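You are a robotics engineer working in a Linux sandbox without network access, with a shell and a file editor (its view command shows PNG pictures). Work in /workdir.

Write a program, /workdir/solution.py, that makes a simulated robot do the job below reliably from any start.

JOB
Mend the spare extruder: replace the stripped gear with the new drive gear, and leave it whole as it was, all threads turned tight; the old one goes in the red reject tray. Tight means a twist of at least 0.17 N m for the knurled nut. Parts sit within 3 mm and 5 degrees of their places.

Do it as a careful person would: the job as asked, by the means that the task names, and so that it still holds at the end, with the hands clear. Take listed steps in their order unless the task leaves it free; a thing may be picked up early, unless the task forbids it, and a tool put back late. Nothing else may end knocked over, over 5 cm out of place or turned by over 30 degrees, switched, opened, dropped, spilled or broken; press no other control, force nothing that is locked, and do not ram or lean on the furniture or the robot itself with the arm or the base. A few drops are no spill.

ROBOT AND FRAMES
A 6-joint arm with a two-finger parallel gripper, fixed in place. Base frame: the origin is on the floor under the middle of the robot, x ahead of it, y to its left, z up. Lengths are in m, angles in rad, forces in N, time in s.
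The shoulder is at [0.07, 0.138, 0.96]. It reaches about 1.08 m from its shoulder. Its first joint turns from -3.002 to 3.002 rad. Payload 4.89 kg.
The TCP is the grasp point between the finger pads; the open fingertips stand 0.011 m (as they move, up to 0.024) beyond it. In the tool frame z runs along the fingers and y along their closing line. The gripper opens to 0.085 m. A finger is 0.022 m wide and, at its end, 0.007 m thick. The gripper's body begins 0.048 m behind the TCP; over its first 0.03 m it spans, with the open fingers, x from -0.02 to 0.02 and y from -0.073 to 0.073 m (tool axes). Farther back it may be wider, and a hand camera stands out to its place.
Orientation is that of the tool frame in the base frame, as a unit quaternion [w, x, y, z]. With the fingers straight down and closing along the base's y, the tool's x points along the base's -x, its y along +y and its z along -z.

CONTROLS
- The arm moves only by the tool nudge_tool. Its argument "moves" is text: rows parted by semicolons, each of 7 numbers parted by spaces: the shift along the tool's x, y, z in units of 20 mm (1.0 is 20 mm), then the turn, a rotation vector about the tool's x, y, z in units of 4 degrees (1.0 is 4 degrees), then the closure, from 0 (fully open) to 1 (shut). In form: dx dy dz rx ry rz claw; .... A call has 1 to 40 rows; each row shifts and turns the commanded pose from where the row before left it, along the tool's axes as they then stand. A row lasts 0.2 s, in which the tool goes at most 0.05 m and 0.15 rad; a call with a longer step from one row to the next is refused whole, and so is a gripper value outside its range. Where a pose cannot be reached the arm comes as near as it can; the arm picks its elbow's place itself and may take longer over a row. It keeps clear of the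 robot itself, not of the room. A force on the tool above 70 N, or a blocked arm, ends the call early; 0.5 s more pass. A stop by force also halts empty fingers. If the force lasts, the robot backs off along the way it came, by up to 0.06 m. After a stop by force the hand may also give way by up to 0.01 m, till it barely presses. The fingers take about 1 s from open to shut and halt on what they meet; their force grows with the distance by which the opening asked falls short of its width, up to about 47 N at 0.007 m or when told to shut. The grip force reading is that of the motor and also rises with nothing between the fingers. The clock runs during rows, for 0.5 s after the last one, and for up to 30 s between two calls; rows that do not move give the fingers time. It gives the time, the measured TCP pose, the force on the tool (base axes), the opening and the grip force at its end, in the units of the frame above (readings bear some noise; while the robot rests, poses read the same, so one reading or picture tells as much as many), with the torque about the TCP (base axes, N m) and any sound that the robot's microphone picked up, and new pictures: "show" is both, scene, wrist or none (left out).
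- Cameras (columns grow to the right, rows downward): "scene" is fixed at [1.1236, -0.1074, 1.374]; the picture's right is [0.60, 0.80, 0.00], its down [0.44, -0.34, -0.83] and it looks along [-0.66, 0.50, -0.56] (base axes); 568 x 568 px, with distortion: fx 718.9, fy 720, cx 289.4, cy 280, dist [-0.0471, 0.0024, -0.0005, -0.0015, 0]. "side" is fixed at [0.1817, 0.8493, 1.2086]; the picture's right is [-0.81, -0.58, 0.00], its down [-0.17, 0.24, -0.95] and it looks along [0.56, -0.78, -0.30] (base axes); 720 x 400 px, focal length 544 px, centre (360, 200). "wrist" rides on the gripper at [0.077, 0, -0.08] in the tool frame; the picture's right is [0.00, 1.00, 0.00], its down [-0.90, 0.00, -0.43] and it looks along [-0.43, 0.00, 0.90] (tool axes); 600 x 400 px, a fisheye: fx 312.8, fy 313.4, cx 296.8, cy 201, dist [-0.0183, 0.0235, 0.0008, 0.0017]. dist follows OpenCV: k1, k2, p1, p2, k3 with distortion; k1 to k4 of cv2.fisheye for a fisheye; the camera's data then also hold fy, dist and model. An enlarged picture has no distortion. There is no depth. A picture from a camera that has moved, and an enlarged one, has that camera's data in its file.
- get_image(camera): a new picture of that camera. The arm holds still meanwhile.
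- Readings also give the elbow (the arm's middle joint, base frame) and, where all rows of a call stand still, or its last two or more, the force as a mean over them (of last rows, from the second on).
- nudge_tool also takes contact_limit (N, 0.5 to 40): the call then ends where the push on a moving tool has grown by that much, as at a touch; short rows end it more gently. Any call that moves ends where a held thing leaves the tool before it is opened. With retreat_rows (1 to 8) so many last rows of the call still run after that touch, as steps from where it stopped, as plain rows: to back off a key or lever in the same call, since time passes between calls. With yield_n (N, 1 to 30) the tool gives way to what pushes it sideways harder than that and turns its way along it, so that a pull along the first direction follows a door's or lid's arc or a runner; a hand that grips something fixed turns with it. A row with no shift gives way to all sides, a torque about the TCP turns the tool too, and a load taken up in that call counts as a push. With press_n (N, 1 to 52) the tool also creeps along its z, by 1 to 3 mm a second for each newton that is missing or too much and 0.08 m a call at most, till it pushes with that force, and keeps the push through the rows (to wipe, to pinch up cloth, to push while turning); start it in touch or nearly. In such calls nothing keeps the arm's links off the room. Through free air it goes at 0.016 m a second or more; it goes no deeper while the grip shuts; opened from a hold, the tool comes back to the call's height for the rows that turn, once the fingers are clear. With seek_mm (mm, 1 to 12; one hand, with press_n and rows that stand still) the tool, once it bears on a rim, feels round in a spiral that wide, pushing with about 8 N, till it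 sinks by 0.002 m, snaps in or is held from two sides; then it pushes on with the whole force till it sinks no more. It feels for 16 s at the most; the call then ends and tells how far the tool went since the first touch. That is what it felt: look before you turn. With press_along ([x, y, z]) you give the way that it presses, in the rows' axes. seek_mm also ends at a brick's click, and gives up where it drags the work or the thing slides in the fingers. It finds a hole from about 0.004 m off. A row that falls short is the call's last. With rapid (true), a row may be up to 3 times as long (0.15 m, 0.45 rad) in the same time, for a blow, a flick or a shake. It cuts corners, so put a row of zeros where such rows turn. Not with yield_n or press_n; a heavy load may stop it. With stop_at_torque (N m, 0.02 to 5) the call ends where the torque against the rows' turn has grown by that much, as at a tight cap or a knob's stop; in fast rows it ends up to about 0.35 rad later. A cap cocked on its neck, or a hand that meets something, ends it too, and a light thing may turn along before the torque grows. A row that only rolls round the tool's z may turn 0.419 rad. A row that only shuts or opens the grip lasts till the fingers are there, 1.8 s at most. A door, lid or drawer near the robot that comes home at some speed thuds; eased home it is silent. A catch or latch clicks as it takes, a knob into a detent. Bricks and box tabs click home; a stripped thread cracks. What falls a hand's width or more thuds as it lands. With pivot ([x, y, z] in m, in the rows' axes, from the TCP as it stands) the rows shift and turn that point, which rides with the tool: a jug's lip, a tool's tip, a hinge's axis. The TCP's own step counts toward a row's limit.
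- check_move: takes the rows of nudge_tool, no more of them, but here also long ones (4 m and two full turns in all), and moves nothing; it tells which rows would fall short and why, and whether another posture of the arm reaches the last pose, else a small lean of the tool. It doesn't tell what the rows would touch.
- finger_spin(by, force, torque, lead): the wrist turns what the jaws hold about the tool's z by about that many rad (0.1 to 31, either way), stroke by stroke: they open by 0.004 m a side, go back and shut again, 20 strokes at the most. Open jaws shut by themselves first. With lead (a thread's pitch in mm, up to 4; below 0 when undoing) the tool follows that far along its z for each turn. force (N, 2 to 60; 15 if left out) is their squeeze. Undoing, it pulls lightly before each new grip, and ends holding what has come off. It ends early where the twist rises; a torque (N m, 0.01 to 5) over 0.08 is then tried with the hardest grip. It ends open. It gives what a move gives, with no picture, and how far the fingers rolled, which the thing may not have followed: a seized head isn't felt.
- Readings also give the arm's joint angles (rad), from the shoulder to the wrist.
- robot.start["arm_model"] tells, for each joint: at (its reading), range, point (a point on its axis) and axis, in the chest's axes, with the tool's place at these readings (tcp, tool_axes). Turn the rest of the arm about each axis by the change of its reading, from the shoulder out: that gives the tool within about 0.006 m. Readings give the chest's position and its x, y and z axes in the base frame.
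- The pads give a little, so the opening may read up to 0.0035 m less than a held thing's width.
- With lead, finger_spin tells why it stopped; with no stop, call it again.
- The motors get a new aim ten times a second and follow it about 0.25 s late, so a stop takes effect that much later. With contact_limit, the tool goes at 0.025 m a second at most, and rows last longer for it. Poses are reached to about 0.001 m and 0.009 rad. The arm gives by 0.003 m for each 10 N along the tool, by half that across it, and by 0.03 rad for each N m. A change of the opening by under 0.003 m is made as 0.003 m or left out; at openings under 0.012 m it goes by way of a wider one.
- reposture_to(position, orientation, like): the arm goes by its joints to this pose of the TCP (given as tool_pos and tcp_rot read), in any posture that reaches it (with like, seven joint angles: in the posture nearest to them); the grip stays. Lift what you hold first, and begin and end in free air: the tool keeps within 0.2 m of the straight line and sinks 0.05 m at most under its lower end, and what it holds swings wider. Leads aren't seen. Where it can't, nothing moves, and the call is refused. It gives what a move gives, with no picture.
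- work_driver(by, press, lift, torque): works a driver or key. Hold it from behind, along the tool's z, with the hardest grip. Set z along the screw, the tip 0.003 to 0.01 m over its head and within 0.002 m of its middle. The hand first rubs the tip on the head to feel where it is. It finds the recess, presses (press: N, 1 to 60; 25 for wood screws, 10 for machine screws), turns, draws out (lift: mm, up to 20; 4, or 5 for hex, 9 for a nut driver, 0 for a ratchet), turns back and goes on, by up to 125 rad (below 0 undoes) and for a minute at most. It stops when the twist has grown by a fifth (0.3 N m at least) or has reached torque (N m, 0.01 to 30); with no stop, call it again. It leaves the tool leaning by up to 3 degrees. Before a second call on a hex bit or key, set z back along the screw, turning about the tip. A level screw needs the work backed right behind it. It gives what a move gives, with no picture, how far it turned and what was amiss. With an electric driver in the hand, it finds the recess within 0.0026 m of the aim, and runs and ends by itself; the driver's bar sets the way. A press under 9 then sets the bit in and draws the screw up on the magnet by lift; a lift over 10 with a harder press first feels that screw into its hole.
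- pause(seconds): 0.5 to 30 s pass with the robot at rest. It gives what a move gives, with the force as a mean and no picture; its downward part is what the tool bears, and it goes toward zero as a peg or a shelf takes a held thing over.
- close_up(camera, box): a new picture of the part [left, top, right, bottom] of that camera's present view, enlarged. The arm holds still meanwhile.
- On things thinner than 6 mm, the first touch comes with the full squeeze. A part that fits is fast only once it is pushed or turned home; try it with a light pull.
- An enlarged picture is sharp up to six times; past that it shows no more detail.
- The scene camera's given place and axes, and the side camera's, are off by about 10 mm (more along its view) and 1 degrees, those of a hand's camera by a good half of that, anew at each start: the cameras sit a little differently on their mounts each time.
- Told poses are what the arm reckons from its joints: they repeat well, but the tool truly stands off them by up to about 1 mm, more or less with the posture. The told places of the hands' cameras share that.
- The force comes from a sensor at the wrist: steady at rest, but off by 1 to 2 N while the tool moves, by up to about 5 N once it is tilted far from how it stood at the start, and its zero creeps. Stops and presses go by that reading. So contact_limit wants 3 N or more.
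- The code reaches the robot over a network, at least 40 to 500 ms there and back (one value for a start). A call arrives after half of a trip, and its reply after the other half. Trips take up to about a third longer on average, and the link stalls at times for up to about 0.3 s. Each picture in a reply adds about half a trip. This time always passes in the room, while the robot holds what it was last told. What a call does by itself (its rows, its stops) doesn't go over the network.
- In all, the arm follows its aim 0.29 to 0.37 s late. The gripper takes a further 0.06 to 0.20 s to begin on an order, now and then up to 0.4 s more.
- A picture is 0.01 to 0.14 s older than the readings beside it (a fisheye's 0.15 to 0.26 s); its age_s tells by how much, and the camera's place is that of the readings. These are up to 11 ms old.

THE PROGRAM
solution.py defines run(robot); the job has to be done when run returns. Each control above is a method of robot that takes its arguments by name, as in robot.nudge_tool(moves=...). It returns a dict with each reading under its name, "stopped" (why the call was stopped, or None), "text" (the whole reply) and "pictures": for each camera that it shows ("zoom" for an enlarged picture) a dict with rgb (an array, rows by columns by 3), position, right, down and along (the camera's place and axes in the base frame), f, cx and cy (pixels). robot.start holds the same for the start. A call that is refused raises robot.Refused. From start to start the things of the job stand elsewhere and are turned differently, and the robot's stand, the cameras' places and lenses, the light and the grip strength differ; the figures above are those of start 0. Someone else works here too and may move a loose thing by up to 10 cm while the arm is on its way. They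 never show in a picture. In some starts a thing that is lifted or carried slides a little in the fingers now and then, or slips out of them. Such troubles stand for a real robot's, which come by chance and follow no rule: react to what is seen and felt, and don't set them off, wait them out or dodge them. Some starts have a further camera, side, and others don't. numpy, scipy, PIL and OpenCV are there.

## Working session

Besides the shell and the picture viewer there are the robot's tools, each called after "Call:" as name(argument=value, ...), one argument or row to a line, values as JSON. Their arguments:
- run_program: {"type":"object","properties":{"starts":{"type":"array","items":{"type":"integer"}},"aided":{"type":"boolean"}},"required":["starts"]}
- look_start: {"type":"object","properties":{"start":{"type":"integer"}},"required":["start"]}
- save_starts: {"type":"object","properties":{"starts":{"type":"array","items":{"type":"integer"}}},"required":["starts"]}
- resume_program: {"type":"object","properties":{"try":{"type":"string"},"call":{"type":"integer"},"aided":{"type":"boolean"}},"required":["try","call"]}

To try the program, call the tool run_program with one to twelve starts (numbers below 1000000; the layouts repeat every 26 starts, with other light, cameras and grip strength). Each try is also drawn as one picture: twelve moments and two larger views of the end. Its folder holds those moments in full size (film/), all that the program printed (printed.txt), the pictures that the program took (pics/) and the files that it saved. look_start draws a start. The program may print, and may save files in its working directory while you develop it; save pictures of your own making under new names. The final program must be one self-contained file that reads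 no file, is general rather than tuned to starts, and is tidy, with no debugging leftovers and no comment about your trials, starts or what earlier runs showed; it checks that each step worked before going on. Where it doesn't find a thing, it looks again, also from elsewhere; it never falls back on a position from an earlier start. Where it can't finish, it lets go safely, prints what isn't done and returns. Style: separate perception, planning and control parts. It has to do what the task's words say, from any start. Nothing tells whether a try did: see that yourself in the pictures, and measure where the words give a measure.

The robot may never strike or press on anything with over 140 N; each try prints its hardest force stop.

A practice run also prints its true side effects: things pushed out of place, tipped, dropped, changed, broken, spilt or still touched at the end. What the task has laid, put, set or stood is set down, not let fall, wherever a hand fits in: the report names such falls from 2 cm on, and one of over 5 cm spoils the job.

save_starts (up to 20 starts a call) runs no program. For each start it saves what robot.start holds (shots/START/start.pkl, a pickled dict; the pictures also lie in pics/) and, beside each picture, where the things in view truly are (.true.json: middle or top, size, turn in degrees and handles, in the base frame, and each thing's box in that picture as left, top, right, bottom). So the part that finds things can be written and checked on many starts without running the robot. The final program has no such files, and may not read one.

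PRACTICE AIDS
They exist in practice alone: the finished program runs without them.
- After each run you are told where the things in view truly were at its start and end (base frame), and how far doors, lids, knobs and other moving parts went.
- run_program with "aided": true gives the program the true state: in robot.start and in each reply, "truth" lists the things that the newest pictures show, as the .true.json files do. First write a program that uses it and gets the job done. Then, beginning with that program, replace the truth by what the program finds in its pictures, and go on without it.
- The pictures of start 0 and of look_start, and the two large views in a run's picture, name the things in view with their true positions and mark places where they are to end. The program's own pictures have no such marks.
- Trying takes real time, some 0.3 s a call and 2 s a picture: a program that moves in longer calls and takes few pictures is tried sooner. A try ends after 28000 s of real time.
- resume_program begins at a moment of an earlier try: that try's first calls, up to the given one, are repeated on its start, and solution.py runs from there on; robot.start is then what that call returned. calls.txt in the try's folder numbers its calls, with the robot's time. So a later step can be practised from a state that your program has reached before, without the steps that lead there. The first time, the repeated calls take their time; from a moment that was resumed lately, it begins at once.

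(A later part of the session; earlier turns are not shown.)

```bash
cd /workdir; sed -n 380,480p src/c_perception.py; cat src/e_control.py
```

```text
            pixels = view.project(centre + cube(0.2, 0.01, 0))
            columns, rows = pixels[view.inside(pixels)].astype(int).T
            samples.append(view.chroma[rows, columns])
        samples = np.vstack(samples)
        return np.median(samples[((samples > 0.04) & (samples < 0.5)).all(1)], 0)

    def wood_mask(self, view):
        u, v = np.moveaxis(view.chroma - self.wood, -1, 0)
        like = (u + v > -0.17) & (u + v < 0.45) & (np.abs(u - v) < 0.17) & (view.lab[..., 0] > 25)
        return ndimage.binary_opening(like, iterations=2)

    def _from_above(self, view, image, height):
        """An image of a view, laid out on the cells at some height over the bench; NaN where unseen."""
        pixels = view.project(np.dstack([self.cells, np.full(self.cells.shape[:2], self.z + height)]))
        values = cv2.remap(image.astype(np.float32), pixels.astype(np.float32), None, cv2.INTER_NEAREST)
        return np.where(view.inside(pixels), values, np.nan)

    def _parts_board(self, views, wooden):
        """Heights of the square board with its peg, whose wood is paler and yellower than the bench's on all four sides."""
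        lab = [[self._from_above(view, view.lab[..., i], self.BOARD_HEIGHT) for view in views] for i in range(3)]
        light, a, b = np.ma.median(np.ma.masked_invalid(lab), 1).filled(0)
        hue = np.arctan2(b, a)
        pale_wood = (light > np.median(light[wooden])) & (b > 0.5 * np.median(b[wooden]))
        yellower = (np.clip(hue - np.median(hue[wooden]), 0, 0.25) * pale_wood).astype(np.float32)
        half, best = self.BOARD_SIZE / 2, (0.03, np.zeros(wooden.shape))
        for yaw in np.arange(0, 90, 5) * DEG:
            axes = rot(UP * yaw)[:2, :2]
            x, y = (cube(0.1, self.CELL, 0)[:, :2] @ axes).T.reshape(2, 41, 41)
            strips = [(np.abs(u - half - 0.01) < 0.01) & (np.abs(v) < half) for u, v in ((x, y), (-x, y), (y, x), (-y, x))]
            inside, *sides = (cv2.filter2D(yellower, -1, area / area.sum())
                              for area in (np.maximum(np.abs(x), np.abs(y)) < half, *strips))
            contrast = (inside - (np.max(sides, 0) + np.mean(sides, 0)) / 2) * self.extent
            if contrast.max() > best[0]:
                apart = np.abs((self.cells - self.cells.reshape(-1, 2)[contrast.argmax()]) @ axes).max(-1)
                best = contrast.max(), np.select([apart < 0.008, apart < half + 0.002], [self.PEG_HEIGHT, self.BOARD_HEIGHT])
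        say('  board contrast %.3f' % best[0])  #DEV
        return best[1]

    def read(self, layer, points):
        index = np.clip(((points[..., :2] - self.origin) / self.CELL).round().astype(int), 0, len(layer) - 1)
        return layer[index[..., 0], index[..., 1]]

    def under(self, points, margin):
        """The cells under the outline of these points, widened by the margin."""
        corners = ((points[:, :2] - self.origin) / self.CELL).round().astype(np.int32)
        inside = cv2.fillConvexPoly(np.zeros(self.bare.shape, np.uint8), cv2.convexHull(corners[:, ::-1].copy()), 1)
        return ndimage.distance_transform_edt(inside == 0) * self.CELL <= margin

    def explain(self, part):
        """Leave a thing that has been recognised to its own, exact shape."""
        under = self.under(part.pose(part.shape.skin), 0.025)
        self.heights[under] = self.ground[under]


def sightings(part, views, near, room):
    """Points, each with a yaw, at which wide views show something like the part; the nearest first."""
    size = np.ptp(part.shape.skin[:, 0]) if part.kind is not FRAME else 0.144
    found = []
    for view in views:
        mask = view.mask(part.colour) if part.colour else (~room.bench.wood_mask(view)).astype(np.uint8)
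        for patch in patches(view, mask, room.bench.z + part.shape.middle[2]):
            if 0.6 * size < patch.length < 1.7 * size:
                found.append((norm(patch.centre - near) + 3 * abs(patch.length - size), patch))
    places = []
    for _, patch in sorted(found, key=lambda entry: entry[0]):
        if all(norm(patch.centre - point) > 0.025 for point, _ in places):
            places.append((patch.centre, patch.yaw))
    return places[:3]


class Camera:
    """Takes the hand camera's pictures."""

    def __init__(self, robot, hand):
        self.robot, self.hand = robot, hand
        self.mount = level()
        first = View(robot.start["pictures"]["wrist"], self.mount)
        self.on_tool, self.lens = hand.measured.pose.inv @ first.told, first

    def _view(self, picture, of_load=False):
        view = View(picture, self.mount, self.hand.measured.pose, self.hand.opening)
        if self.hand.load and not of_load:
            view.blockers.append((self.hand.load.shape, view.tool @ self.hand.hold))
        return view

    def wide(self):
        return self._view(self.robot.get_image(camera="wrist")["pictures"]["wrist"])

    def close(self, point, radius, of_load=False):
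        self.lens.pose = self.hand.measured.pose @ self.on_tool @ self.mount
        half = self.lens.focal[0] * np.arctan(radius / norm(point - self.lens.pose.p))
        half = np.clip(half, 50, self.lens.size.min() / 2 - 1)
        centre = np.clip(self.lens.project(point), half, self.lens.size - half)
        box = [int(value) for value in (*(centre - half), *(centre + half))]
        return self._view(self.robot.close_up(camera="wrist", box=box)["pictures"]["zoom"], of_load)


# ======================================================================================
# Control
# ======================================================================================

FULL_OPENING = 0.085


class Hand:
    """Queues rows of motion, runs them, and keeps track of the commanded pose and of what is held."""

    def __init__(self, robot):
        self.robot, self.reading = robot, robot.start
        self.aim, self.claw, self.rows = self.measured, 0.0, []
        self.load = self.hold = None

    @property
    def measured(self):
        w, x, y, z = self.reading["tcp_rot"]
        return Aim.of(Pose(Rotation.from_quat([x, y, z, w]).as_matrix(), np.array(self.reading["tool_pos"])))

    @property
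    def opening(self):
        return self.reading["gripper_width"]

    @property
    def points(self):
        """The outside of the hand and of its load, in the tool's frame."""
        if self.load:
            return np.vstack([hand_points(self.opening), self.hold(self.load.shape.skin)])
        return hand_points(FULL_OPENING * (1 - self.claw))

    def _row(self, aim):
        step = self.aim.pose.inv @ aim.pose
        self.rows.append((self.aim, aim, [*step.p / 0.02, *rotvec(step.R) / (4 * DEG), self.claw]))
        self.aim = aim

    def to(self, goal, step=0.025, turn=0.14):
        start = self.aim
        count = int(np.ceil(max(norm(goal.p - start.p) / step, start.angle_to(goal) / turn, 1e-6)))
        for i in range(1, count + 1):
            self._row(start.blend(goal, i / count))
        return self

    def by(self, shift, step=0.025):
        return self.to(self.aim.shifted(shift), step)

    def roll(self, angle, turn=0.41):
        """Turn about the tool's own z; positive is anticlockwise from above."""
        return self.to(replace(self.aim, yaw=self.aim.yaw + angle), turn=turn)

    def swing(self, angle, about):
        """Turn about the vertical through a point."""
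        count = int(np.ceil(abs(angle) / 0.14))
        for _ in range(count):
            self._row(self.aim.turned(angle / count, about))
        return self

    def jaws(self, opening):
        claw = float(np.clip(1 - opening / FULL_OPENING, 0, 1))
        if claw != self.claw:
            self.claw = claw
            self._row(self.aim)
        return self

    def wait(self, rows=2):
        for _ in range(rows):
            self._row(self.aim)
        return self

    def run(self, **guards):
        """Run the queued rows. True if one of the guards (contact, torque) ended them."""
        rows, self.rows = self.rows, []
        for first in range(0, len(rows), 40):
            batch = rows[first:first + 40]
            moves = "; ".join(" ".join(f"{value:.5f}" for value in row) for _, _, row in batch)
            try:
                self.reading = self.robot.nudge_tool(moves=moves, **guards)
            except self.robot.Refused as refusal:
                self.aim = batch[0][0]
                raise Trouble(f"the robot refused a move: {refusal}") from refusal
            say('    run', len(batch), guards or '', self.reading['time_s'], self.reading['tool_pos'], 'e', np.round((self.measured.p - self.aim.p) / MM, 1), 'yaw %.1f' % (self.measured.yaw / DEG), 'F', self.reading['ft_force'], 'Tz', self.reading['torque'][2], 'w', self.opening, self.reading['finger_force'], self.reading['stopped'] or '', low=1)  #DEV
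            if self.reading["stopped"]:
                return self._stopped(self.reading["stopped"], batch, guards)
        return False

    def _stopped(self, why, batch, guards):
        self.aim = self.measured
        row = re.search(r"row (\d+)", why)
        if row and "on the row" in why:
            start, end, _ = batch[int(row.group(1)) - 1]
            line = end.p - start.p
            self.aim = start.blend(end, (self.measured.p - start.p) @ line / max(line @ line, 1e-12))
        if "left the tool" in why:
            raise Dropped(why)
        if not guards:
            raise Trouble(f"the arm was stopped: {why}")
        return True

    def follow(self, path, step):
        """Go through free air along the waypoints and come to rest on the last one."""
        for waypoint in path:
            self.to(waypoint, step).wait(1)
        self.wait(1).run()
        goal, reached = path[-1], self.measured
        if norm(goal.p - reached.p) > 0.01 or goal.angle_to(reached) > 0.08:
            raise Trouble("the arm did not get where it was sent")
        if norm(goal.p - reached.p) > 0.7 * MM or goal.angle_to(reached) > 0.5 * DEG:
            self.aim = reached
            self.to(goal).wait().run()

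    def feel(self, goal, force, step=MM):
        """Creep towards a pose; True if something is met on the way."""
        return self.to(goal, step).run(contact_limit=force)

    def ease(self):
        """Stop pressing down."""
        return self.by(UP * max(self.measured.p[2] - self.aim.p[2], 0))

    def squeeze(self, width):
        """Shut the fingers and check that they halt on a thing of this width."""
        self.jaws(0).wait(1).run()
        if abs(self.opening - width) > 4 * MM:
            raise Trouble(f"the fingers closed to {self.opening / MM:.0f} mm instead of {width / MM:.0f} mm")
```

```bash
cd /workdir; cat src/d_planning.py
```

```text
# ======================================================================================
# Planning
# ======================================================================================

DOWN = np.diag([-1.0, 1.0, -1.0])
ARM_AXIS = np.array([0.06, 0.0, 0.96])      # the first joint's axis, at the shoulder's height
ARM_LENGTH, ARM_OFFSET, WRIST_LENGTH, HAND_LENGTH = 0.817, 0.134, 0.1, 0.242
ROLL_RANGE = 167 * DEG
CLEARANCE = 8 * MM
JAW_PLAY = 10 * MM                          # how much wider than the part the fingers open


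def bearing(point):
    """The first joint's angle when the wrist is over this point."""
    x, y, _ = point - ARM_AXIS
    return np.arctan2(y, x) - np.arcsin(min(ARM_OFFSET / np.hypot(x, y), 1))


def outward(point):
    return unit((point - ARM_AXIS) * [1, 1, 0])


@dataclass(frozen=True, eq=False)
class Aim:
    """A pose of the tool as place, yaw (counted as the wrist winds) and lean off the vertical."""
    p: np.ndarray
    yaw: float
    lean: np.ndarray = field(default_factory=lambda: np.zeros(3))

    @staticmethod
    def of(pose):
        axis = np.cross(-UP, pose.R[:, 2])
        lean = unit(axis) * np.arctan2(norm(axis), -pose.R[2, 2])
        ahead = bearing(pose.p - HAND_LENGTH * pose.R[:, 2])
        return Aim(pose.p, ahead + wrap(Pose(rot(-lean) @ pose.R @ DOWN, pose.p).yaw - ahead), lean)

    def pose(self):
        return Pose(rot(self.lean) @ rot(UP * self.yaw) @ DOWN, self.p)

    def shifted(self, shift):
        return Aim(self.p + shift, self.yaw, self.lean)

    def turned(self, angle, about):
        """Turned about the vertical through a point."""
        turn = rot(UP * angle)
        return Aim(about + turn @ (self.p - about), self.yaw + angle, turn @ self.lean)

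    def blend(self, other, t):
        return Aim(self.p + t * (other.p - self.p), self.yaw + t * (other.yaw - self.yaw),
                   self.lean + t * (other.lean - self.lean))

    def angle_to(self, other):
        return abs(other.yaw - self.yaw) + norm(other.lean - self.lean)

    def wrist(self):
        """The middles of the two wrist housings."""
        outer = self.p - HAND_LENGTH * self.pose.R[:, 2]
        sideways = heading(bearing(outer) + np.pi / 2)
        return outer, outer + WRIST_LENGTH * unit(np.cross(sideways, self.pose.R[:, 2]))

    @property
    def slack(self):
        """How much farther the arm could stretch."""
        return ARM_LENGTH - np.sqrt(max(norm(self.wrist[1] - ARM_AXIS) ** 2 - ARM_OFFSET ** 2, 0))

    @property
    def reachable(self):
        winding = abs(self.yaw - bearing(self.wrist[0])) + 0.35 * norm(self.lean)
        return self.slack > 4 * MM and winding < ROLL_RANGE

    def drawn_in(self):
        """Moved towards the robot as far as it takes to be within reach."""
        aim = self
        for _ in range(20):
            if aim.slack < 6 * MM:
                aim = aim.shifted(outward(aim.p) * (aim.slack - 8 * MM))
        return aim


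@functools.lru_cache(maxsize=None)
def _hand_points(opening):
    half, tip = opening / 2, finger_reach(opening * MM) / MM
    outline = [(11, half, tip), (11, half + 7, tip), (11, half + 7.5, tip - 11), (11, half + 9, tip - 22),
               (13, half + 16, tip - 32), (15, half + 24, tip - 44), (20, half + 33, -45), (22, half + 33, -78)]
    fingers = [(x * reach, side * y, z) for reach, y, z in outline for x in (-1, -0.5, 0, 0.5, 1) for side in (1, -1)]
    body = [(*point, z) for z in (-80, -110, -140, -170, -200) for point in circle(48)[::5]]
    camera = grid([50, 78, 104], [-24, 0, 24], [-62, -95, -125])
    box = grid([-70], [-30, 0, 30], [-76, -105, -135])
    return np.vstack([fingers, grid([-20, 0, 20], [-20, 0, 20], [-46]), body, camera, box]) * MM


def hand_points(opening):
    """Points on the outside of the hand, in the tool's frame."""
    return _hand_points(round(opening / MM))


HOUSING = 0.065 * unit(grid(*[[-1, 0, 1]] * 3))


class Room:
    """All that the hand has to keep clear of."""

    def __init__(self, bench, parts):
        self.bench, self.parts = bench, parts

    @property
    def placed(self):
        return [part for part in self.parts if part.pose]

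    def others(self, part):
        return [(other.shape, other.pose) for other in self.placed if other is not part]

    def depth(self, points):
        """How deep each point lies in the bench or a known part; negative in free air."""
        depth = self.bench.z - points[:, 2]
        for part in self.placed:
            near = norm(points - part.middle) < part.shape.radius + 0.02
            if near.any():
                depth[near] = np.maximum(depth[near], part.shape.depth(part.pose.inv(points[near])))
        return depth

    def risk(self, aim, points, margin=CLEARANCE):
        """A cost for coming close to things with these points of the tool; infinite where the aim is impossible."""
        if not aim.reachable:
            return np.inf
        points = np.vstack([aim.pose(points), *(centre + HOUSING for centre in aim.wrist)])
        depth = self.depth(points).max()
        if depth > 0:
            return np.inf
        heights = self.bench.read(self.bench.heights, points)
        clutter = np.clip(self.bench.z + heights + margin - points[:, 2], 0, 0.03)[heights > 0]
        return 10 * max(depth + margin, 0) + 5 * clutter.max(initial=0) + clutter.sum()

    def first_hit(self, eye, point):
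        """Where the line of sight through a point first meets the bench or a known part."""
        line = eye + np.arange(0.05, 1.2, 0.002)[:, None] * unit(point - eye)
        return line[np.argmax(self.depth(line) > 0)]


def cheapest(options, penalty, what):
    """The option with the least cost plus penalty; the penalties are worked out only as needed."""
    best, least = None, np.inf
    for cost, option in sorted(options, key=lambda entry: entry[0]):
        if cost >= least:
            break
        cost += penalty(option)
        if cost < least:
            best, least = option, cost
    if best is None:
        raise Trouble(f"no way to {what}")
    return best


def plan_path(start, goal, points, room):
    """Waypoints of a short, low way that keeps the given points of the tool clear of things."""
    def legs(path):
        return zip([start, *path], path)

    def risk(path):
        total = 0
        for a, b in legs(path):
            count = int(max(norm(b.p - a.p) / 0.01, a.angle_to(b) / 0.15))
            total += sum(min(room.risk(a.blend(b, (i + 0.5) / count), points), 50) for i in range(count))
        return total

    paths = []
    rises = (0, 0.015, 0.035, 0.06, 0.1, 0.15, 0.22)
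    for first, last in itertools.product(rises, rises):
        a, b = start.shifted(UP * first).drawn_in(), goal.shifted(UP * last).drawn_in()
        ends = ([a] if first else []), ([b] if last else []) + [goal]
        middle = a.blend(b, 0.5)
        paths += [ends[0] + via + ends[1] for via in ([], [middle.shifted(-0.12 * outward(middle.p))])]
    return cheapest([(sum(norm(b.p - a.p) for a, b in legs(path)), path) for path in paths], risk, "travel")


def survey_aims(centre):
    """High poses from which the wide lens sees the bench around a point from several sides."""
    out = outward(centre)
    left, base = np.cross(UP, out), centre - 0.09 * out + UP * 0.29
    stations = ((-0.14, 85), (0.12, 85), (0.14, 0), (-0.12, 0), (-0.08, -85), (0.14, -85))
    return [Aim(base + left * side, bearing(centre) + turn * DEG).drawn_in() for side, turn in stations]


def plan_view(target, distance, yaw, points, room, unlike=None):
    """A pose that points the hand at a target, near the given yaw, and seeing it from another side than `unlike`."""
    def eye(aim):
        return unit(aim.pose([0.077, 0, -0.08]) - target)

    options = []
    for lean, turn, back in itertools.product((0, 12, 25, 40), np.arange(-180, 181, 20) * DEG, (0, 0.05, 0.1)):
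        aim = Aim(target, yaw + turn, np.cross(-UP, outward(target)) * lean * DEG)
        aim = aim.shifted(-aim.pose.R[:, 2] * (distance + back))
        if unlike is None or eye(aim) @ eye(unlike) < np.cos(24 * DEG):
            options.append((0.05 * abs(turn) + 0.2 * lean * DEG + 2 * back, aim))
    return cheapest(options, lambda aim: room.risk(aim, points), "look at the place")


def best_attitude(kind, hold, width):
    """How to tilt a held part to set it down as nearly upright as the hand allows.

    Gives the tilt that is left, the part's rotation, and how far the fingers then reach below it."""
    axis = unit(hold.R[1] * [1, 1, 0]) if kind.round else EX
    tilts = np.array(sorted(range(-175, 181, 5), key=abs)) * DEG
    downs = np.outer(np.cos(tilts), -UP) + np.outer(np.sin(tilts), np.cross(axis, UP))
    foot = (kind.shape.skin @ downs.T).max(0)
    fall = (hold.inv(hand_points(width + JAW_PLAY)) @ downs.T).max(0) - foot
    allowed = np.where((tilts == 0) | kind.round, -0.4 * MM, 9 * MM)
    possible = (fall < allowed) & (downs @ hold.R[2] > np.cos(68 * DEG))
    wrong = np.minimum(np.abs(tilts), np.pi - np.abs(tilts)) if kind.scrap else np.abs(tilts)
    best = np.argmin(np.where(possible, wrong, np.inf))
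    return (wrong[best] if possible[best] else np.inf), rot(axis * tilts[best]), max(fall[best], 0)


@dataclass(frozen=True, eq=False)
class Grasp:
    hold: Pose      # the part in the tool's frame
    width: float
    cost: float

    @property
    def opening(self):
        return self.width + JAW_PLAY


@functools.lru_cache(maxsize=None)
def grasps(kind):
    """All ways to take a part. Square and deep ones, and ones that set it upright, cost least."""
    found = []
    for jaw, side, swing in itertools.product(kind.jaws, (1, -1), np.arange(-180, 180, 10) * DEG):
        width, y = jaw.width * MM, side * np.array(jaw.axis, float)
        z = rot(y * swing) @ (EY if y[2] else -UP)
        axes = np.array([np.cross(y, z), y, z])
        for across, deeper in itertools.product((0, 4, -4, 7, -7), (0, 3, 6, -2)):
            on_pad = np.array([across * MM, 0, finger_reach(width) - (jaw.depth + deeper) * MM])
            hold = Pose(axes, on_pad - axes @ jaw.point * MM)
            if jaw.depth + deeper < 2 or kind.shape.depth(hold.inv(hand_points(width + MM))).max() > -0.2 * MM:
                continue
            cost = (best_attitude(kind, hold, width)[0] + 0.15 * np.arccos(abs(z[2])) + 0.01 * abs(across)
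                    + 0.01 * abs(deeper) + 0.03 * (deeper < 0) + 0.03 * kind.jaws.index(jaw))
            turns = np.arange(0, 180, 15) * DEG if kind.round else [0]
            found += [Grasp(hold @ level(yaw=turn), width, cost) for turn in turns if np.isfinite(cost)]
    return found


def squared(part):
    """The part's pose; a round one's is spun so that its x axis is level."""
    if not part.kind.round:
        return part.pose
    z = part.pose.R[:, 2]
    x = unit(np.cross(UP, z)) if abs(z[2]) < 0.99 else unit(EX - z * z[0])
    return Pose(np.c_[x, np.cross(z, x), z], part.pose.p)


HOVER = 0.03


def backed_off(aim, distance=HOVER):
    return aim.shifted(-aim.pose.R[:, 2] * distance)


def plan_grasp(part, room, yaw):
    """The best grasp for a part as it lies, with the tool's aim."""
    pose, options = squared(part), []
    for grasp in grasps(part.kind):
        R = pose.R @ grasp.hold.R.T
        if R[2, 2] < -np.cos(62 * DEG):
            turn = abs(wrap(np.arctan2(-R[0, 1], R[1, 1]) - yaw))
            options.append((grasp.cost + 0.1 * np.arccos(min(-R[2, 2], 1)) + 0.02 * turn, grasp))

    def risk(grasp):
        aim = Aim.of(pose @ grasp.hold.inv)
        total = room.risk(aim, np.vstack([hand_points(grasp.opening), hand_points(grasp.width + MM)]), 2 * MM)
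        for distance in (HOVER, HOVER / 2):
            if np.isfinite(total):
                total += room.risk(backed_off(aim, distance), hand_points(grasp.opening), 2 * MM)
        return total if aim.shifted(UP * 0.02).reachable else np.inf

    grasp = cheapest(options, risk, f"take the {part.name}")
    return grasp, Aim.of(pose @ grasp.hold.inv)


def plan_placing(part, hold, goals, rise, opening, room, yaw):
    """Of the (cost, pose) goals for a held part the best, with the tool's aim. A round part may be spun."""
    options = []
    for cost, goal in goals:
        aim = Aim.of(goal @ hold.inv)
        turns = yaw - aim.yaw + np.arange(-180, 180, 15) * DEG if part.kind.round else [0]
        for turn in turns:
            options.append((cost + 0.03 * abs(aim.yaw + turn - yaw), (aim, turn, goal(part.shape.middle))))

    def spun(option):
        aim, turn, centre = option
        return Aim.of(aim.turned(turn, centre).pose)

    def risk(option):
        aim = spun(option)
        return sum(room.risk(aim.shifted(UP * height), hand_points(opening), 2 * MM) for height in (MM, rise))

    return spun(cheapest(options, risk, f"put the {part.name} down"))


def resting(part, attitude, point):
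    """The pose in which a part with this attitude stands on a point."""
    skin = part.shape.skin @ attitude.T
    return Pose(attitude, point - (attitude @ part.shape.middle) * [1, 1, 0] - UP * skin[:, 2].min())


def free_space(room, without=()):
    """For each cell of the bench, the distance to the nearest thing or edge."""
    bare = room.bench.bare.copy()
    for part in room.placed:
        if part not in without:
            bare &= ~room.bench.under(part.pose(part.shape.skin), 0)
    return ndimage.distance_transform_edt(bare) * Bench.CELL


def parking_goals(part, attitude, near, room):
    """(Cost, pose) for bare places near a point, away from things and from the bench's edge."""
    bench, space = room.bench, free_space(room)
    inland = ndimage.distance_transform_edt(bench.extent) * Bench.CELL
    spots = np.c_[bench.cells[::3, ::3][space[::3, ::3] > 0.028], np.zeros(np.sum(space[::3, ::3] > 0.028))]
    spots[:, 2] = bench.z
    goals = []
    for yaw in [0] if part.kind.round else np.arange(0, 360, 20) * DEG:
        pose = resting(part, rot(UP * yaw) @ attitude, np.zeros(3))
        footprints = spots[:, None] + pose(part.shape.skin)
        room_left, margin = bench.read(space, footprints).min(1), bench.read(inland, footprints).min(1)
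        costs = (norm((spots - near)[:, :2]) + 4 * np.maximum(0.045 - room_left, 0)
                 + 2 * np.maximum(0.11 - margin, 0))
        goals += [(cost, pose.shifted(spot)) for cost, spot, left in zip(costs, spots, room_left) if left > 0.016]
    goals = (goal for goal in sorted(goals, key=lambda entry: entry[0])
             if Aim(goal[1].p + UP * 0.14, 0).slack > 0.02)
    return list(itertools.islice(goals, 60 if part.kind.round else 300))


def nut_aim(frame, stud, tips, yaw):
    """Straight over a stud, with the fingertips this far above the cover."""
    return Aim(frame(stud.p) + UP * (tips + finger_reach(NUT.jaws[0].width * MM)), yaw)


def across_yaw(frame, stud, low, high):
    """The yaw between two offsets from the arm's bearing at which the jaws close most nearly across the cover."""
    ahead = bearing(frame(stud.p))
    yaws = ahead + np.arange(low, high + 1e-6, DEG)
    return yaws[np.argmin(np.abs(wrap(yaws - frame.yaw, np.pi)) + 1e-3 * np.abs(yaws - ahead))]


def plan_slide(frame, studs, riders, room):
    """The shortest slide over bare bench that brings both nuts well within reach."""
    def slack(shift):
        return min(nut_aim(frame.pose.shifted(shift), stud, 0.027, 0).slack for stud in studs)

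    if slack(np.zeros(3)) > 8 * MM:
        return None
    inward = np.arctan2(*-outward(frame.pose.p)[1::-1])
    shifts = [heading(inward + turn) * length for turn in np.arange(-70, 71, 10) * DEG
              for length in np.arange(0.01, 0.15, 0.005)]
    options = [(norm(shift), shift) for shift in shifts if slack(shift) > 14 * MM]
    return cheapest(options, lambda shift: slide_risk(frame, shift, riders, room), "bring the extruder within reach")


def slide_risk(frame, shift, riders, room):
    """A cost for the share of the ground swept by the extruder that is not known to be bare."""
    bench, skin = room.bench, frame.pose(frame.shape.skin)
    swept = bench.under(np.vstack([skin, skin + shift]), 0.005) & ~bench.under(skin, 0.015)
    return 0.002 * np.sum(swept & (free_space(room, [frame, *riders]) == 0))


def plan_handle(frame, shift, room, yaw):
    """Where to hold the closed extruder by its cover for a slide."""
    height = (COVER_SEAT - 4) * MM + finger_reach(28 * MM)
    options = []
    for x, side, lean in itertools.product((0, 0.015, -0.015, 0.03, -0.03), (0, np.pi), (0, 10 * DEG)):
        aim = Aim.of(Aim(frame([x, 0, height]), frame.yaw + side, np.cross(-UP, outward(frame.p)) * lean).pose)
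        options.append((3 * abs(x) + 2 * lean + 0.02 * abs(aim.yaw - yaw), aim))

    def risk(aim):
        stations = (aim, backed_off(aim), backed_off(aim).shifted(shift))
        return sum(room.risk(station, hand_points(0.042), 2 * MM) for station in stations)

    return cheapest(options, risk, "take hold of the extruder")


def stroke_tips(height):
    """How far above the cover the fingertips go for a nut at this height: deep, yet passing the cover's blocks."""
    return max(height + 1.5 * MM, 6.3 * MM)
```

```bash
cd /workdir; sed -n 1,320p src/f_job.py
```

```text
# ======================================================================================
# The job
# ======================================================================================

USUAL_BENCH_HEIGHT = 0.8        # only to aim the first look; the real height is measured
TIGHT = 0.19                    # N m, with a margin for the sensor's noise
NUT_WIDTH, NUT_OPENING = 24 * MM, 31 * MM
THREAD_LENGTH = 6.5 * MM
TRIES = 7


class Job:
    def __init__(self, robot):
        self.robot, self.hand = robot, Hand(robot)
        self.camera = Camera(robot, self.hand)

        def on_frame(seat, tip, x=0):
            return {"seat": level(np.array([x, 0, seat]) * MM), "pin": (tip - seat) * MM}

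        self.frame = Part("extruder", FRAME, "teal")
        self.tray = Part("reject tray", TRAY, "red")
        self.cover = Part("gear cover", COVER, "yellow", **on_frame(COVER_SEAT, STUD_TIP))
        self.old_gear = Part("stripped gear", replace(GEAR, scrap=True), **on_frame(GEAR_SEAT, SHAFT_TIP))
        self.new_gear = Part("new drive gear", GEAR, "orange", **on_frame(GEAR_SEAT, SHAFT_TIP))
        self.nuts = [Part(f"{which} knurled nut", NUT, **on_frame(NUT_SEAT, STUD_TIP, x))
                     for which, x in (("first", -STUD_X), ("second", STUD_X))]
        self.parts = [self.frame, self.tray, self.cover, self.old_gear, self.new_gear, *self.nuts]
        self.room, self.overview, self.slid = None, [], np.zeros(3)

    def steps(self):
        return [
            ("find the extruder", self.measure),
            *((f"find the {part.name}", self.find, part) for part in (self.tray, self.new_gear)),
            ("bring the extruder within reach", self.bring_near),
            *((f"take off the {part.name}", self.take_off, part) for part in (*self.nuts, self.cover)),
            ("put the stripped gear in the reject tray", self.discard),
            *((f"fit the {part.name}", self.mount, part) for part in (self.new_gear, self.cover)),
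            *((f"fit and tighten the {nut.name}", self.fasten, nut) for nut in self.nuts),
            ("slide the extruder back to its place", self.put_back),
        ]

    def run(self):
        steps = self.steps()
        while steps and self.insist(*steps[0]):
            steps.pop(0)
        self.withdraw()
        print("Not done: " + "; ".join(step[0] for step in steps) if steps else "The extruder is mended.")

    def insist(self, name, step, *arguments):
        """Do a step; after a mishap, tidy up and do it again from how things then are."""
        say('==', name)  #DEV
        for attempt in range(TRIES):
            try:
                if attempt:
                    self.recover()
                step(*arguments)
                return True
            except Trouble as trouble:
                print(f"While trying to {name}: {trouble}")
                if isinstance(trouble, Dropped):
                    self.lose_load()
        return False

    # ---- mishaps

    def lose_load(self):
        hand = self.hand
        if hand.load:
            hand.load.hint = (hand.measured.pose @ hand.hold).p
        hand.load = None

    def recover(self):
        """Get the hand empty and into free air."""
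        hand = self.hand
        if hand.load and hand.opening < 0.01:
            self.lose_load()
        if not hand.load:
            hand.jaws(max(hand.opening + JAW_PLAY * (hand.claw == 1), 0.03)).wait(5).run()
        hand.feel(backed_off(hand.aim).drawn_in(), 15, 5 * MM)
        if hand.load:
            self.lay_aside(hand.load)

    def withdraw(self):
        """Leave nothing in the hand, and the hand well above the work."""
        for _ in range(2):
            try:
                if self.hand.load:
                    self.recover()
            except Trouble as trouble:
                print(f"While letting go: {trouble}")
        try:
            if self.hand.load:
                self.hand.feel(self.hand.aim.shifted(-UP * 0.2), 4, 3 * MM)
                self.let_go()
            if self.room:
                self.hand.jaws(max(self.hand.opening, 0.03))
                above = self.hand.aim.p * [1, 1, 0] + UP * (self.room.bench.z + 0.28)
                self.travel(Aim(above, bearing(above)).drawn_in())
        except Trouble as trouble:
            print(f"While withdrawing: {trouble}")

    # ---- what is where

    def offset(self, part):
        """A part's pose relative to its seat."""
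        return (self.frame.pose @ part.seat).inv @ part.pose

    def on_pin(self, part):
        if not (part.seat and part.pose and self.frame.pose):
            return False
        offset = self.offset(part)
        return norm(offset.p[:2]) < 3 * MM and -2 * MM < offset.p[2] < part.pin and offset.tilt < 12 * DEG

    def seated(self, part):
        return self.on_pin(part) and self.offset(part).p[2] < 1.5 * MM and self.offset(part).tilt < 3 * DEG

    @property
    def riders(self):
        return [part for part in self.parts if self.on_pin(part)]

    def note(self, part, pose):
        """Take a new pose for a part, the same way round as before; the frame takes its riders along."""
        if part.pose and not part.kind.round and pose.R[:, 0] @ part.pose.R[:, 0] < 0:
            pose = pose @ level(yaw=np.pi)
        for rider in self.riders if part is self.frame else ():
            rider.pose = pose @ part.pose.inv @ rider.pose
        part.pose = pose
        part.hint = part.middle

    def appearance(self, part):
        """What to match in the pictures for a part, and the things that may hide it."""
        riders = self.riders if part is self.frame else []
        shape = part.shape.carrying([(rider.shape, part.pose.inv @ rider.pose) for rider in riders])
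        others = [(other.shape, other.pose) for other in self.room.placed if other not in (part, *riders)]
        return replace(part.kind, shape=shape), others

    # ---- looking

    def travel(self, goal, opening=None):
        hand = self.hand
        if opening:
            hand.jaws(opening).run()
        hand.aim = hand.measured
        hand.follow(plan_path(hand.aim, goal, hand.points, self.room), 0.02 if hand.load else 0.03)

    def look_at(self, point, radius, distance=0.07, yaw=None, unlike=None):
        opening = None if self.hand.load else FULL_OPENING
        points = self.hand.points if self.hand.load else hand_points(FULL_OPENING)
        yaw = self.hand.aim.yaw if yaw is None else yaw
        self.travel(plan_view(point, distance + 0.04 * bool(self.hand.load), yaw, points, self.room, unlike), opening)
        return self.camera.close(point, radius)

    def look_around(self, centre):
        views = []
        for aim in survey_aims(centre):
            if self.room:
                self.travel(aim)
            else:
                self.hand.follow([aim], 0.04)
            views.append(self.camera.wide())
        return views

    def survey(self):
        """Find the extruder from afar and map the bench around it."""
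        views = [View(picture, level()) for picture in self.robot.start["pictures"].values()]
        guesses = [patch.centre for patch in filter(None, (spot_extruder(v, USUAL_BENCH_HEIGHT) for v in views))]
        guesses = [np.mean(guesses, 0)] if guesses else []
        guesses += [0.85 * heading(turn * DEG) + UP * (USUAL_BENCH_HEIGHT + NUT_SEAT * MM) for turn in (20, -20, 60)]
        for guess in guesses:
            bench = guess - UP * (NUT_SEAT * MM - 0.02)
            self.overview = self.look_around(bench)
            sightings = list(filter(None, (spot_extruder(view, bench[2]) for view in self.overview)))
            if len(sightings) >= 3:
                centre = triangulate(sightings) - UP * NUT_SEAT * MM
                self.room = Room(Bench(self.overview, centre), self.parts)
                return level(centre, np.angle(sum(np.exp(2j * patch.yaw) for patch in sightings)) / 2)
        raise Trouble("the extruder is nowhere in sight")

    def assume_closed(self, frame):
        self.frame.pose = None
        self.note(self.frame, frame)
        for part in (self.old_gear, self.cover, *self.nuts):
            self.note(part, frame @ part.seat)
        self.room.bench.explain(self.frame)

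    def measure(self):
        """Measure the extruder's pose together with how the hand's camera really sits."""
        self.camera.mount = level()
        self.assume_closed(self.survey())
        target, views = self.cover.middle, []
        for turn, aside in ((-125, 0), (-45, -0.035), (45, 0.035), (125, 0)):
            station = target + aside * np.cross(UP, outward(target))
            aim = plan_view(station, 0.07, bearing(target) + turn * DEG, self.hand.points, self.room)
            self.travel(aim, FULL_OPENING)
            views.append(self.camera.close(self.frame.middle, 0.105))
        frame, mount = calibrate(views, self.frame.pose)
        say('  calibrated', np.round(frame.p, 4), '%.2f' % (frame.yaw / DEG), np.round(rotvec(mount.R) / DEG, 2), np.round(mount.p / MM, 2), [round(float(judge(FRAME.shape, frame, [v], assembly(frame)).score), 2) for v in views])  #DEV
        if judge(FRAME.shape, frame, views, assembly(frame)).score < SURE:
            raise Trouble("the pictures of the extruder do not agree")
        self.assume_closed(frame)
        rise = self.touch_top(min(self.nuts, key=lambda nut: norm(nut.pose.p)))
        mount = mount.shifted(views[0].told.R.T @ UP * rise)
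        frame, self.camera.mount = fit(FRAME.shape, frame.shifted(UP * rise), views, SLIDING, (2, 1.5, 1, 1),
                                       assembly(frame), mount, FREE)
        say('  touched', '%.2f' % (rise / MM), np.round(frame.p, 4), '%.2f' % (frame.yaw / DEG), np.round(rotvec(self.camera.mount.R) / DEG, 2), np.round(self.camera.mount.p / MM, 2))  #DEV
        self.assume_closed(frame)
        self.room.bench.z = frame.p[2]
        for view in self.overview:
            view.remount(self.camera.mount)

    def touch_top(self, nut):
        """How much higher a nut's top is felt to be than it was seen."""
        aim = Aim(nut.pose.p + UP * (NUT_HEIGHT * MM + finger_reach(0)), self.hand.aim.yaw)
        self.travel(aim.shifted(UP * 0.026), MM / 100)
        if not self.hand.feel(aim.shifted(-UP * 0.026), 4, 1.5 * MM):
            raise Trouble("the nut is not where it was seen")
        rise = self.hand.measured.p[2] - aim.p[2]
        self.hand.by(UP * 0.02).run()
        return rise

    def confirm(self, part):
        """Check from where the hand stands that a part is still in its place, and refine its pose."""
        view = self.camera.close(part.middle, part.shape.radius + 0.008)
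        kind, others = self.appearance(part)
        match = track(kind, part.pose, [view], others)
        say('  confirm', part.name, np.round((match.pose.p - part.pose.p) / MM, 1), '%.2f' % match.score, truth=(part, match.pose, view, others))  #DEV
        if match.score < SEEN or not has_colour(part, match.pose, view):
            return False
        self.note(part, match.pose)
        return True

    def leads(self, part):
        """Places where a part may be, the likeliest first, each with a yaw; looks about as needed."""
        if part.pose:
            yield part.middle, part.pose.yaw
        if part.hint is None:
            yield from sightings(part, self.overview, self.frame.middle, self.room)
        near = self.frame.middle if part.hint is None else part.hint
        for turn in (0, 90):
            self.look_at(near * [1, 1, 0] + UP * self.room.bench.z, 0.2, 0.2, bearing(near) + turn * DEG - 45 * DEG)
            yield from sightings(part, [self.camera.wide()], near, self.room)
        yield from sightings(part, self.look_around(self.frame.pose.p), near, self.room)

    def find(self, part):
        """Measure a part's full pose from two sides, searching for it if need be."""
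        kind, others = self.appearance(part)
        radius = part.shape.radius + 0.02
        for point, yaw in self.leads(part):
            distance = 0.05 + 0.4 * part.shape.radius
            views = [self.look_at(point, radius, distance)]
            views.append(self.look_at(point, radius, distance, unlike=self.hand.aim))
            match = locate(kind, point, yaw, views, others)
            pose = match.pose
            say('  find', part.name, np.round(point, 3), np.round(pose.p, 4), 'tilt %.1f' % (pose.tilt / DEG), '%.2f' % match.score, truth=(part, pose, views[1], others))  #DEV
            taken = any(other is not part and other.shape is part.shape and norm(other.pose.p - pose.p) < 0.01
                        for other in self.room.placed)
            if match.score >= SEEN and has_colour(part, pose, views[0]) and not taken:
                self.note(part, pose if kind.jaws else level([*pose.p[:2], self.room.bench.z], pose.yaw))
                self.room.bench.explain(part)
                return
        if part is not self.frame:
            part.pose = None
        raise Trouble(f"the {part.name} was not found")

    def check_hold(self):
        """See how the held part really sits in the fingers."""
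        hand, part = self.hand, self.hand.load
        expected = hand.measured.pose @ hand.hold
        view = self.camera.close(expected(part.shape.middle), part.shape.radius + 0.01, of_load=True)
        match = locate_in_hand(part.kind, expected, view)
        say('  hold', part.name, '%.2f' % match.score, truth=(part, match.pose, view, ()))  #DEV
        if match.score >= SEEN:
            hand.hold = view.tool.inv @ match.pose
        return match.score >= SEEN

    # ---- picking and placing

    def hover_over(self, part, plan):
        """Go to where the plan says for a part, till the part is seen to be still in its place."""
        for _ in range(3):
            if not part.pose:
                self.find(part)
            result = plan()
            if self.confirm(part):
                return result
            self.find(part)
        raise Trouble(f"the {part.name} does not stay where it is seen")

    def take_load(self, part):
        hand = self.hand
        hold = hand.measured.pose.inv @ part.pose
        hand.load, hand.hold, part.pose = part, hold, None

    def pick(self, part):
        def approach():
            grasp, aim = plan_grasp(part, self.room, self.hand.aim.yaw)
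            self.travel(backed_off(aim), grasp.opening)
            return grasp

        hand, grasp = self.hand, self.hover_over(part, approach)
        aim = Aim.of(squared(part) @ grasp.hold.inv)
        say('  grasp', part.name, 'w', grasp.width, 'cost %.2f' % grasp.cost, 'lean %.0f' % (norm(aim.lean) / DEG), 'yaw %.0f' % (aim.yaw / DEG))  #DEV
        lift = 0.012 + (part.pin - self.offset(part).p[2] if self.on_pin(part) else 0.004)
        try:
            if hand.feel(aim, 8, 4 * MM):
                raise Trouble(f"the fingers met something at the {part.name}")
            hand.squeeze(grasp.width)
            self.take_load(part)
            hand.hold = hand.hold.shifted(EY * (grasp.hold.p - hand.hold.p))
            if hand.feel(hand.aim.shifted(UP * lift), 12, 4 * MM):
                self.let_go()
                raise Trouble(f"the {part.name} is stuck")
        finally:
            part.pose = None

    def let_go(self):
        """Open the fingers on a part that has been set down, and draw them back."""
        hand, part = self.hand, self.hand.load
```

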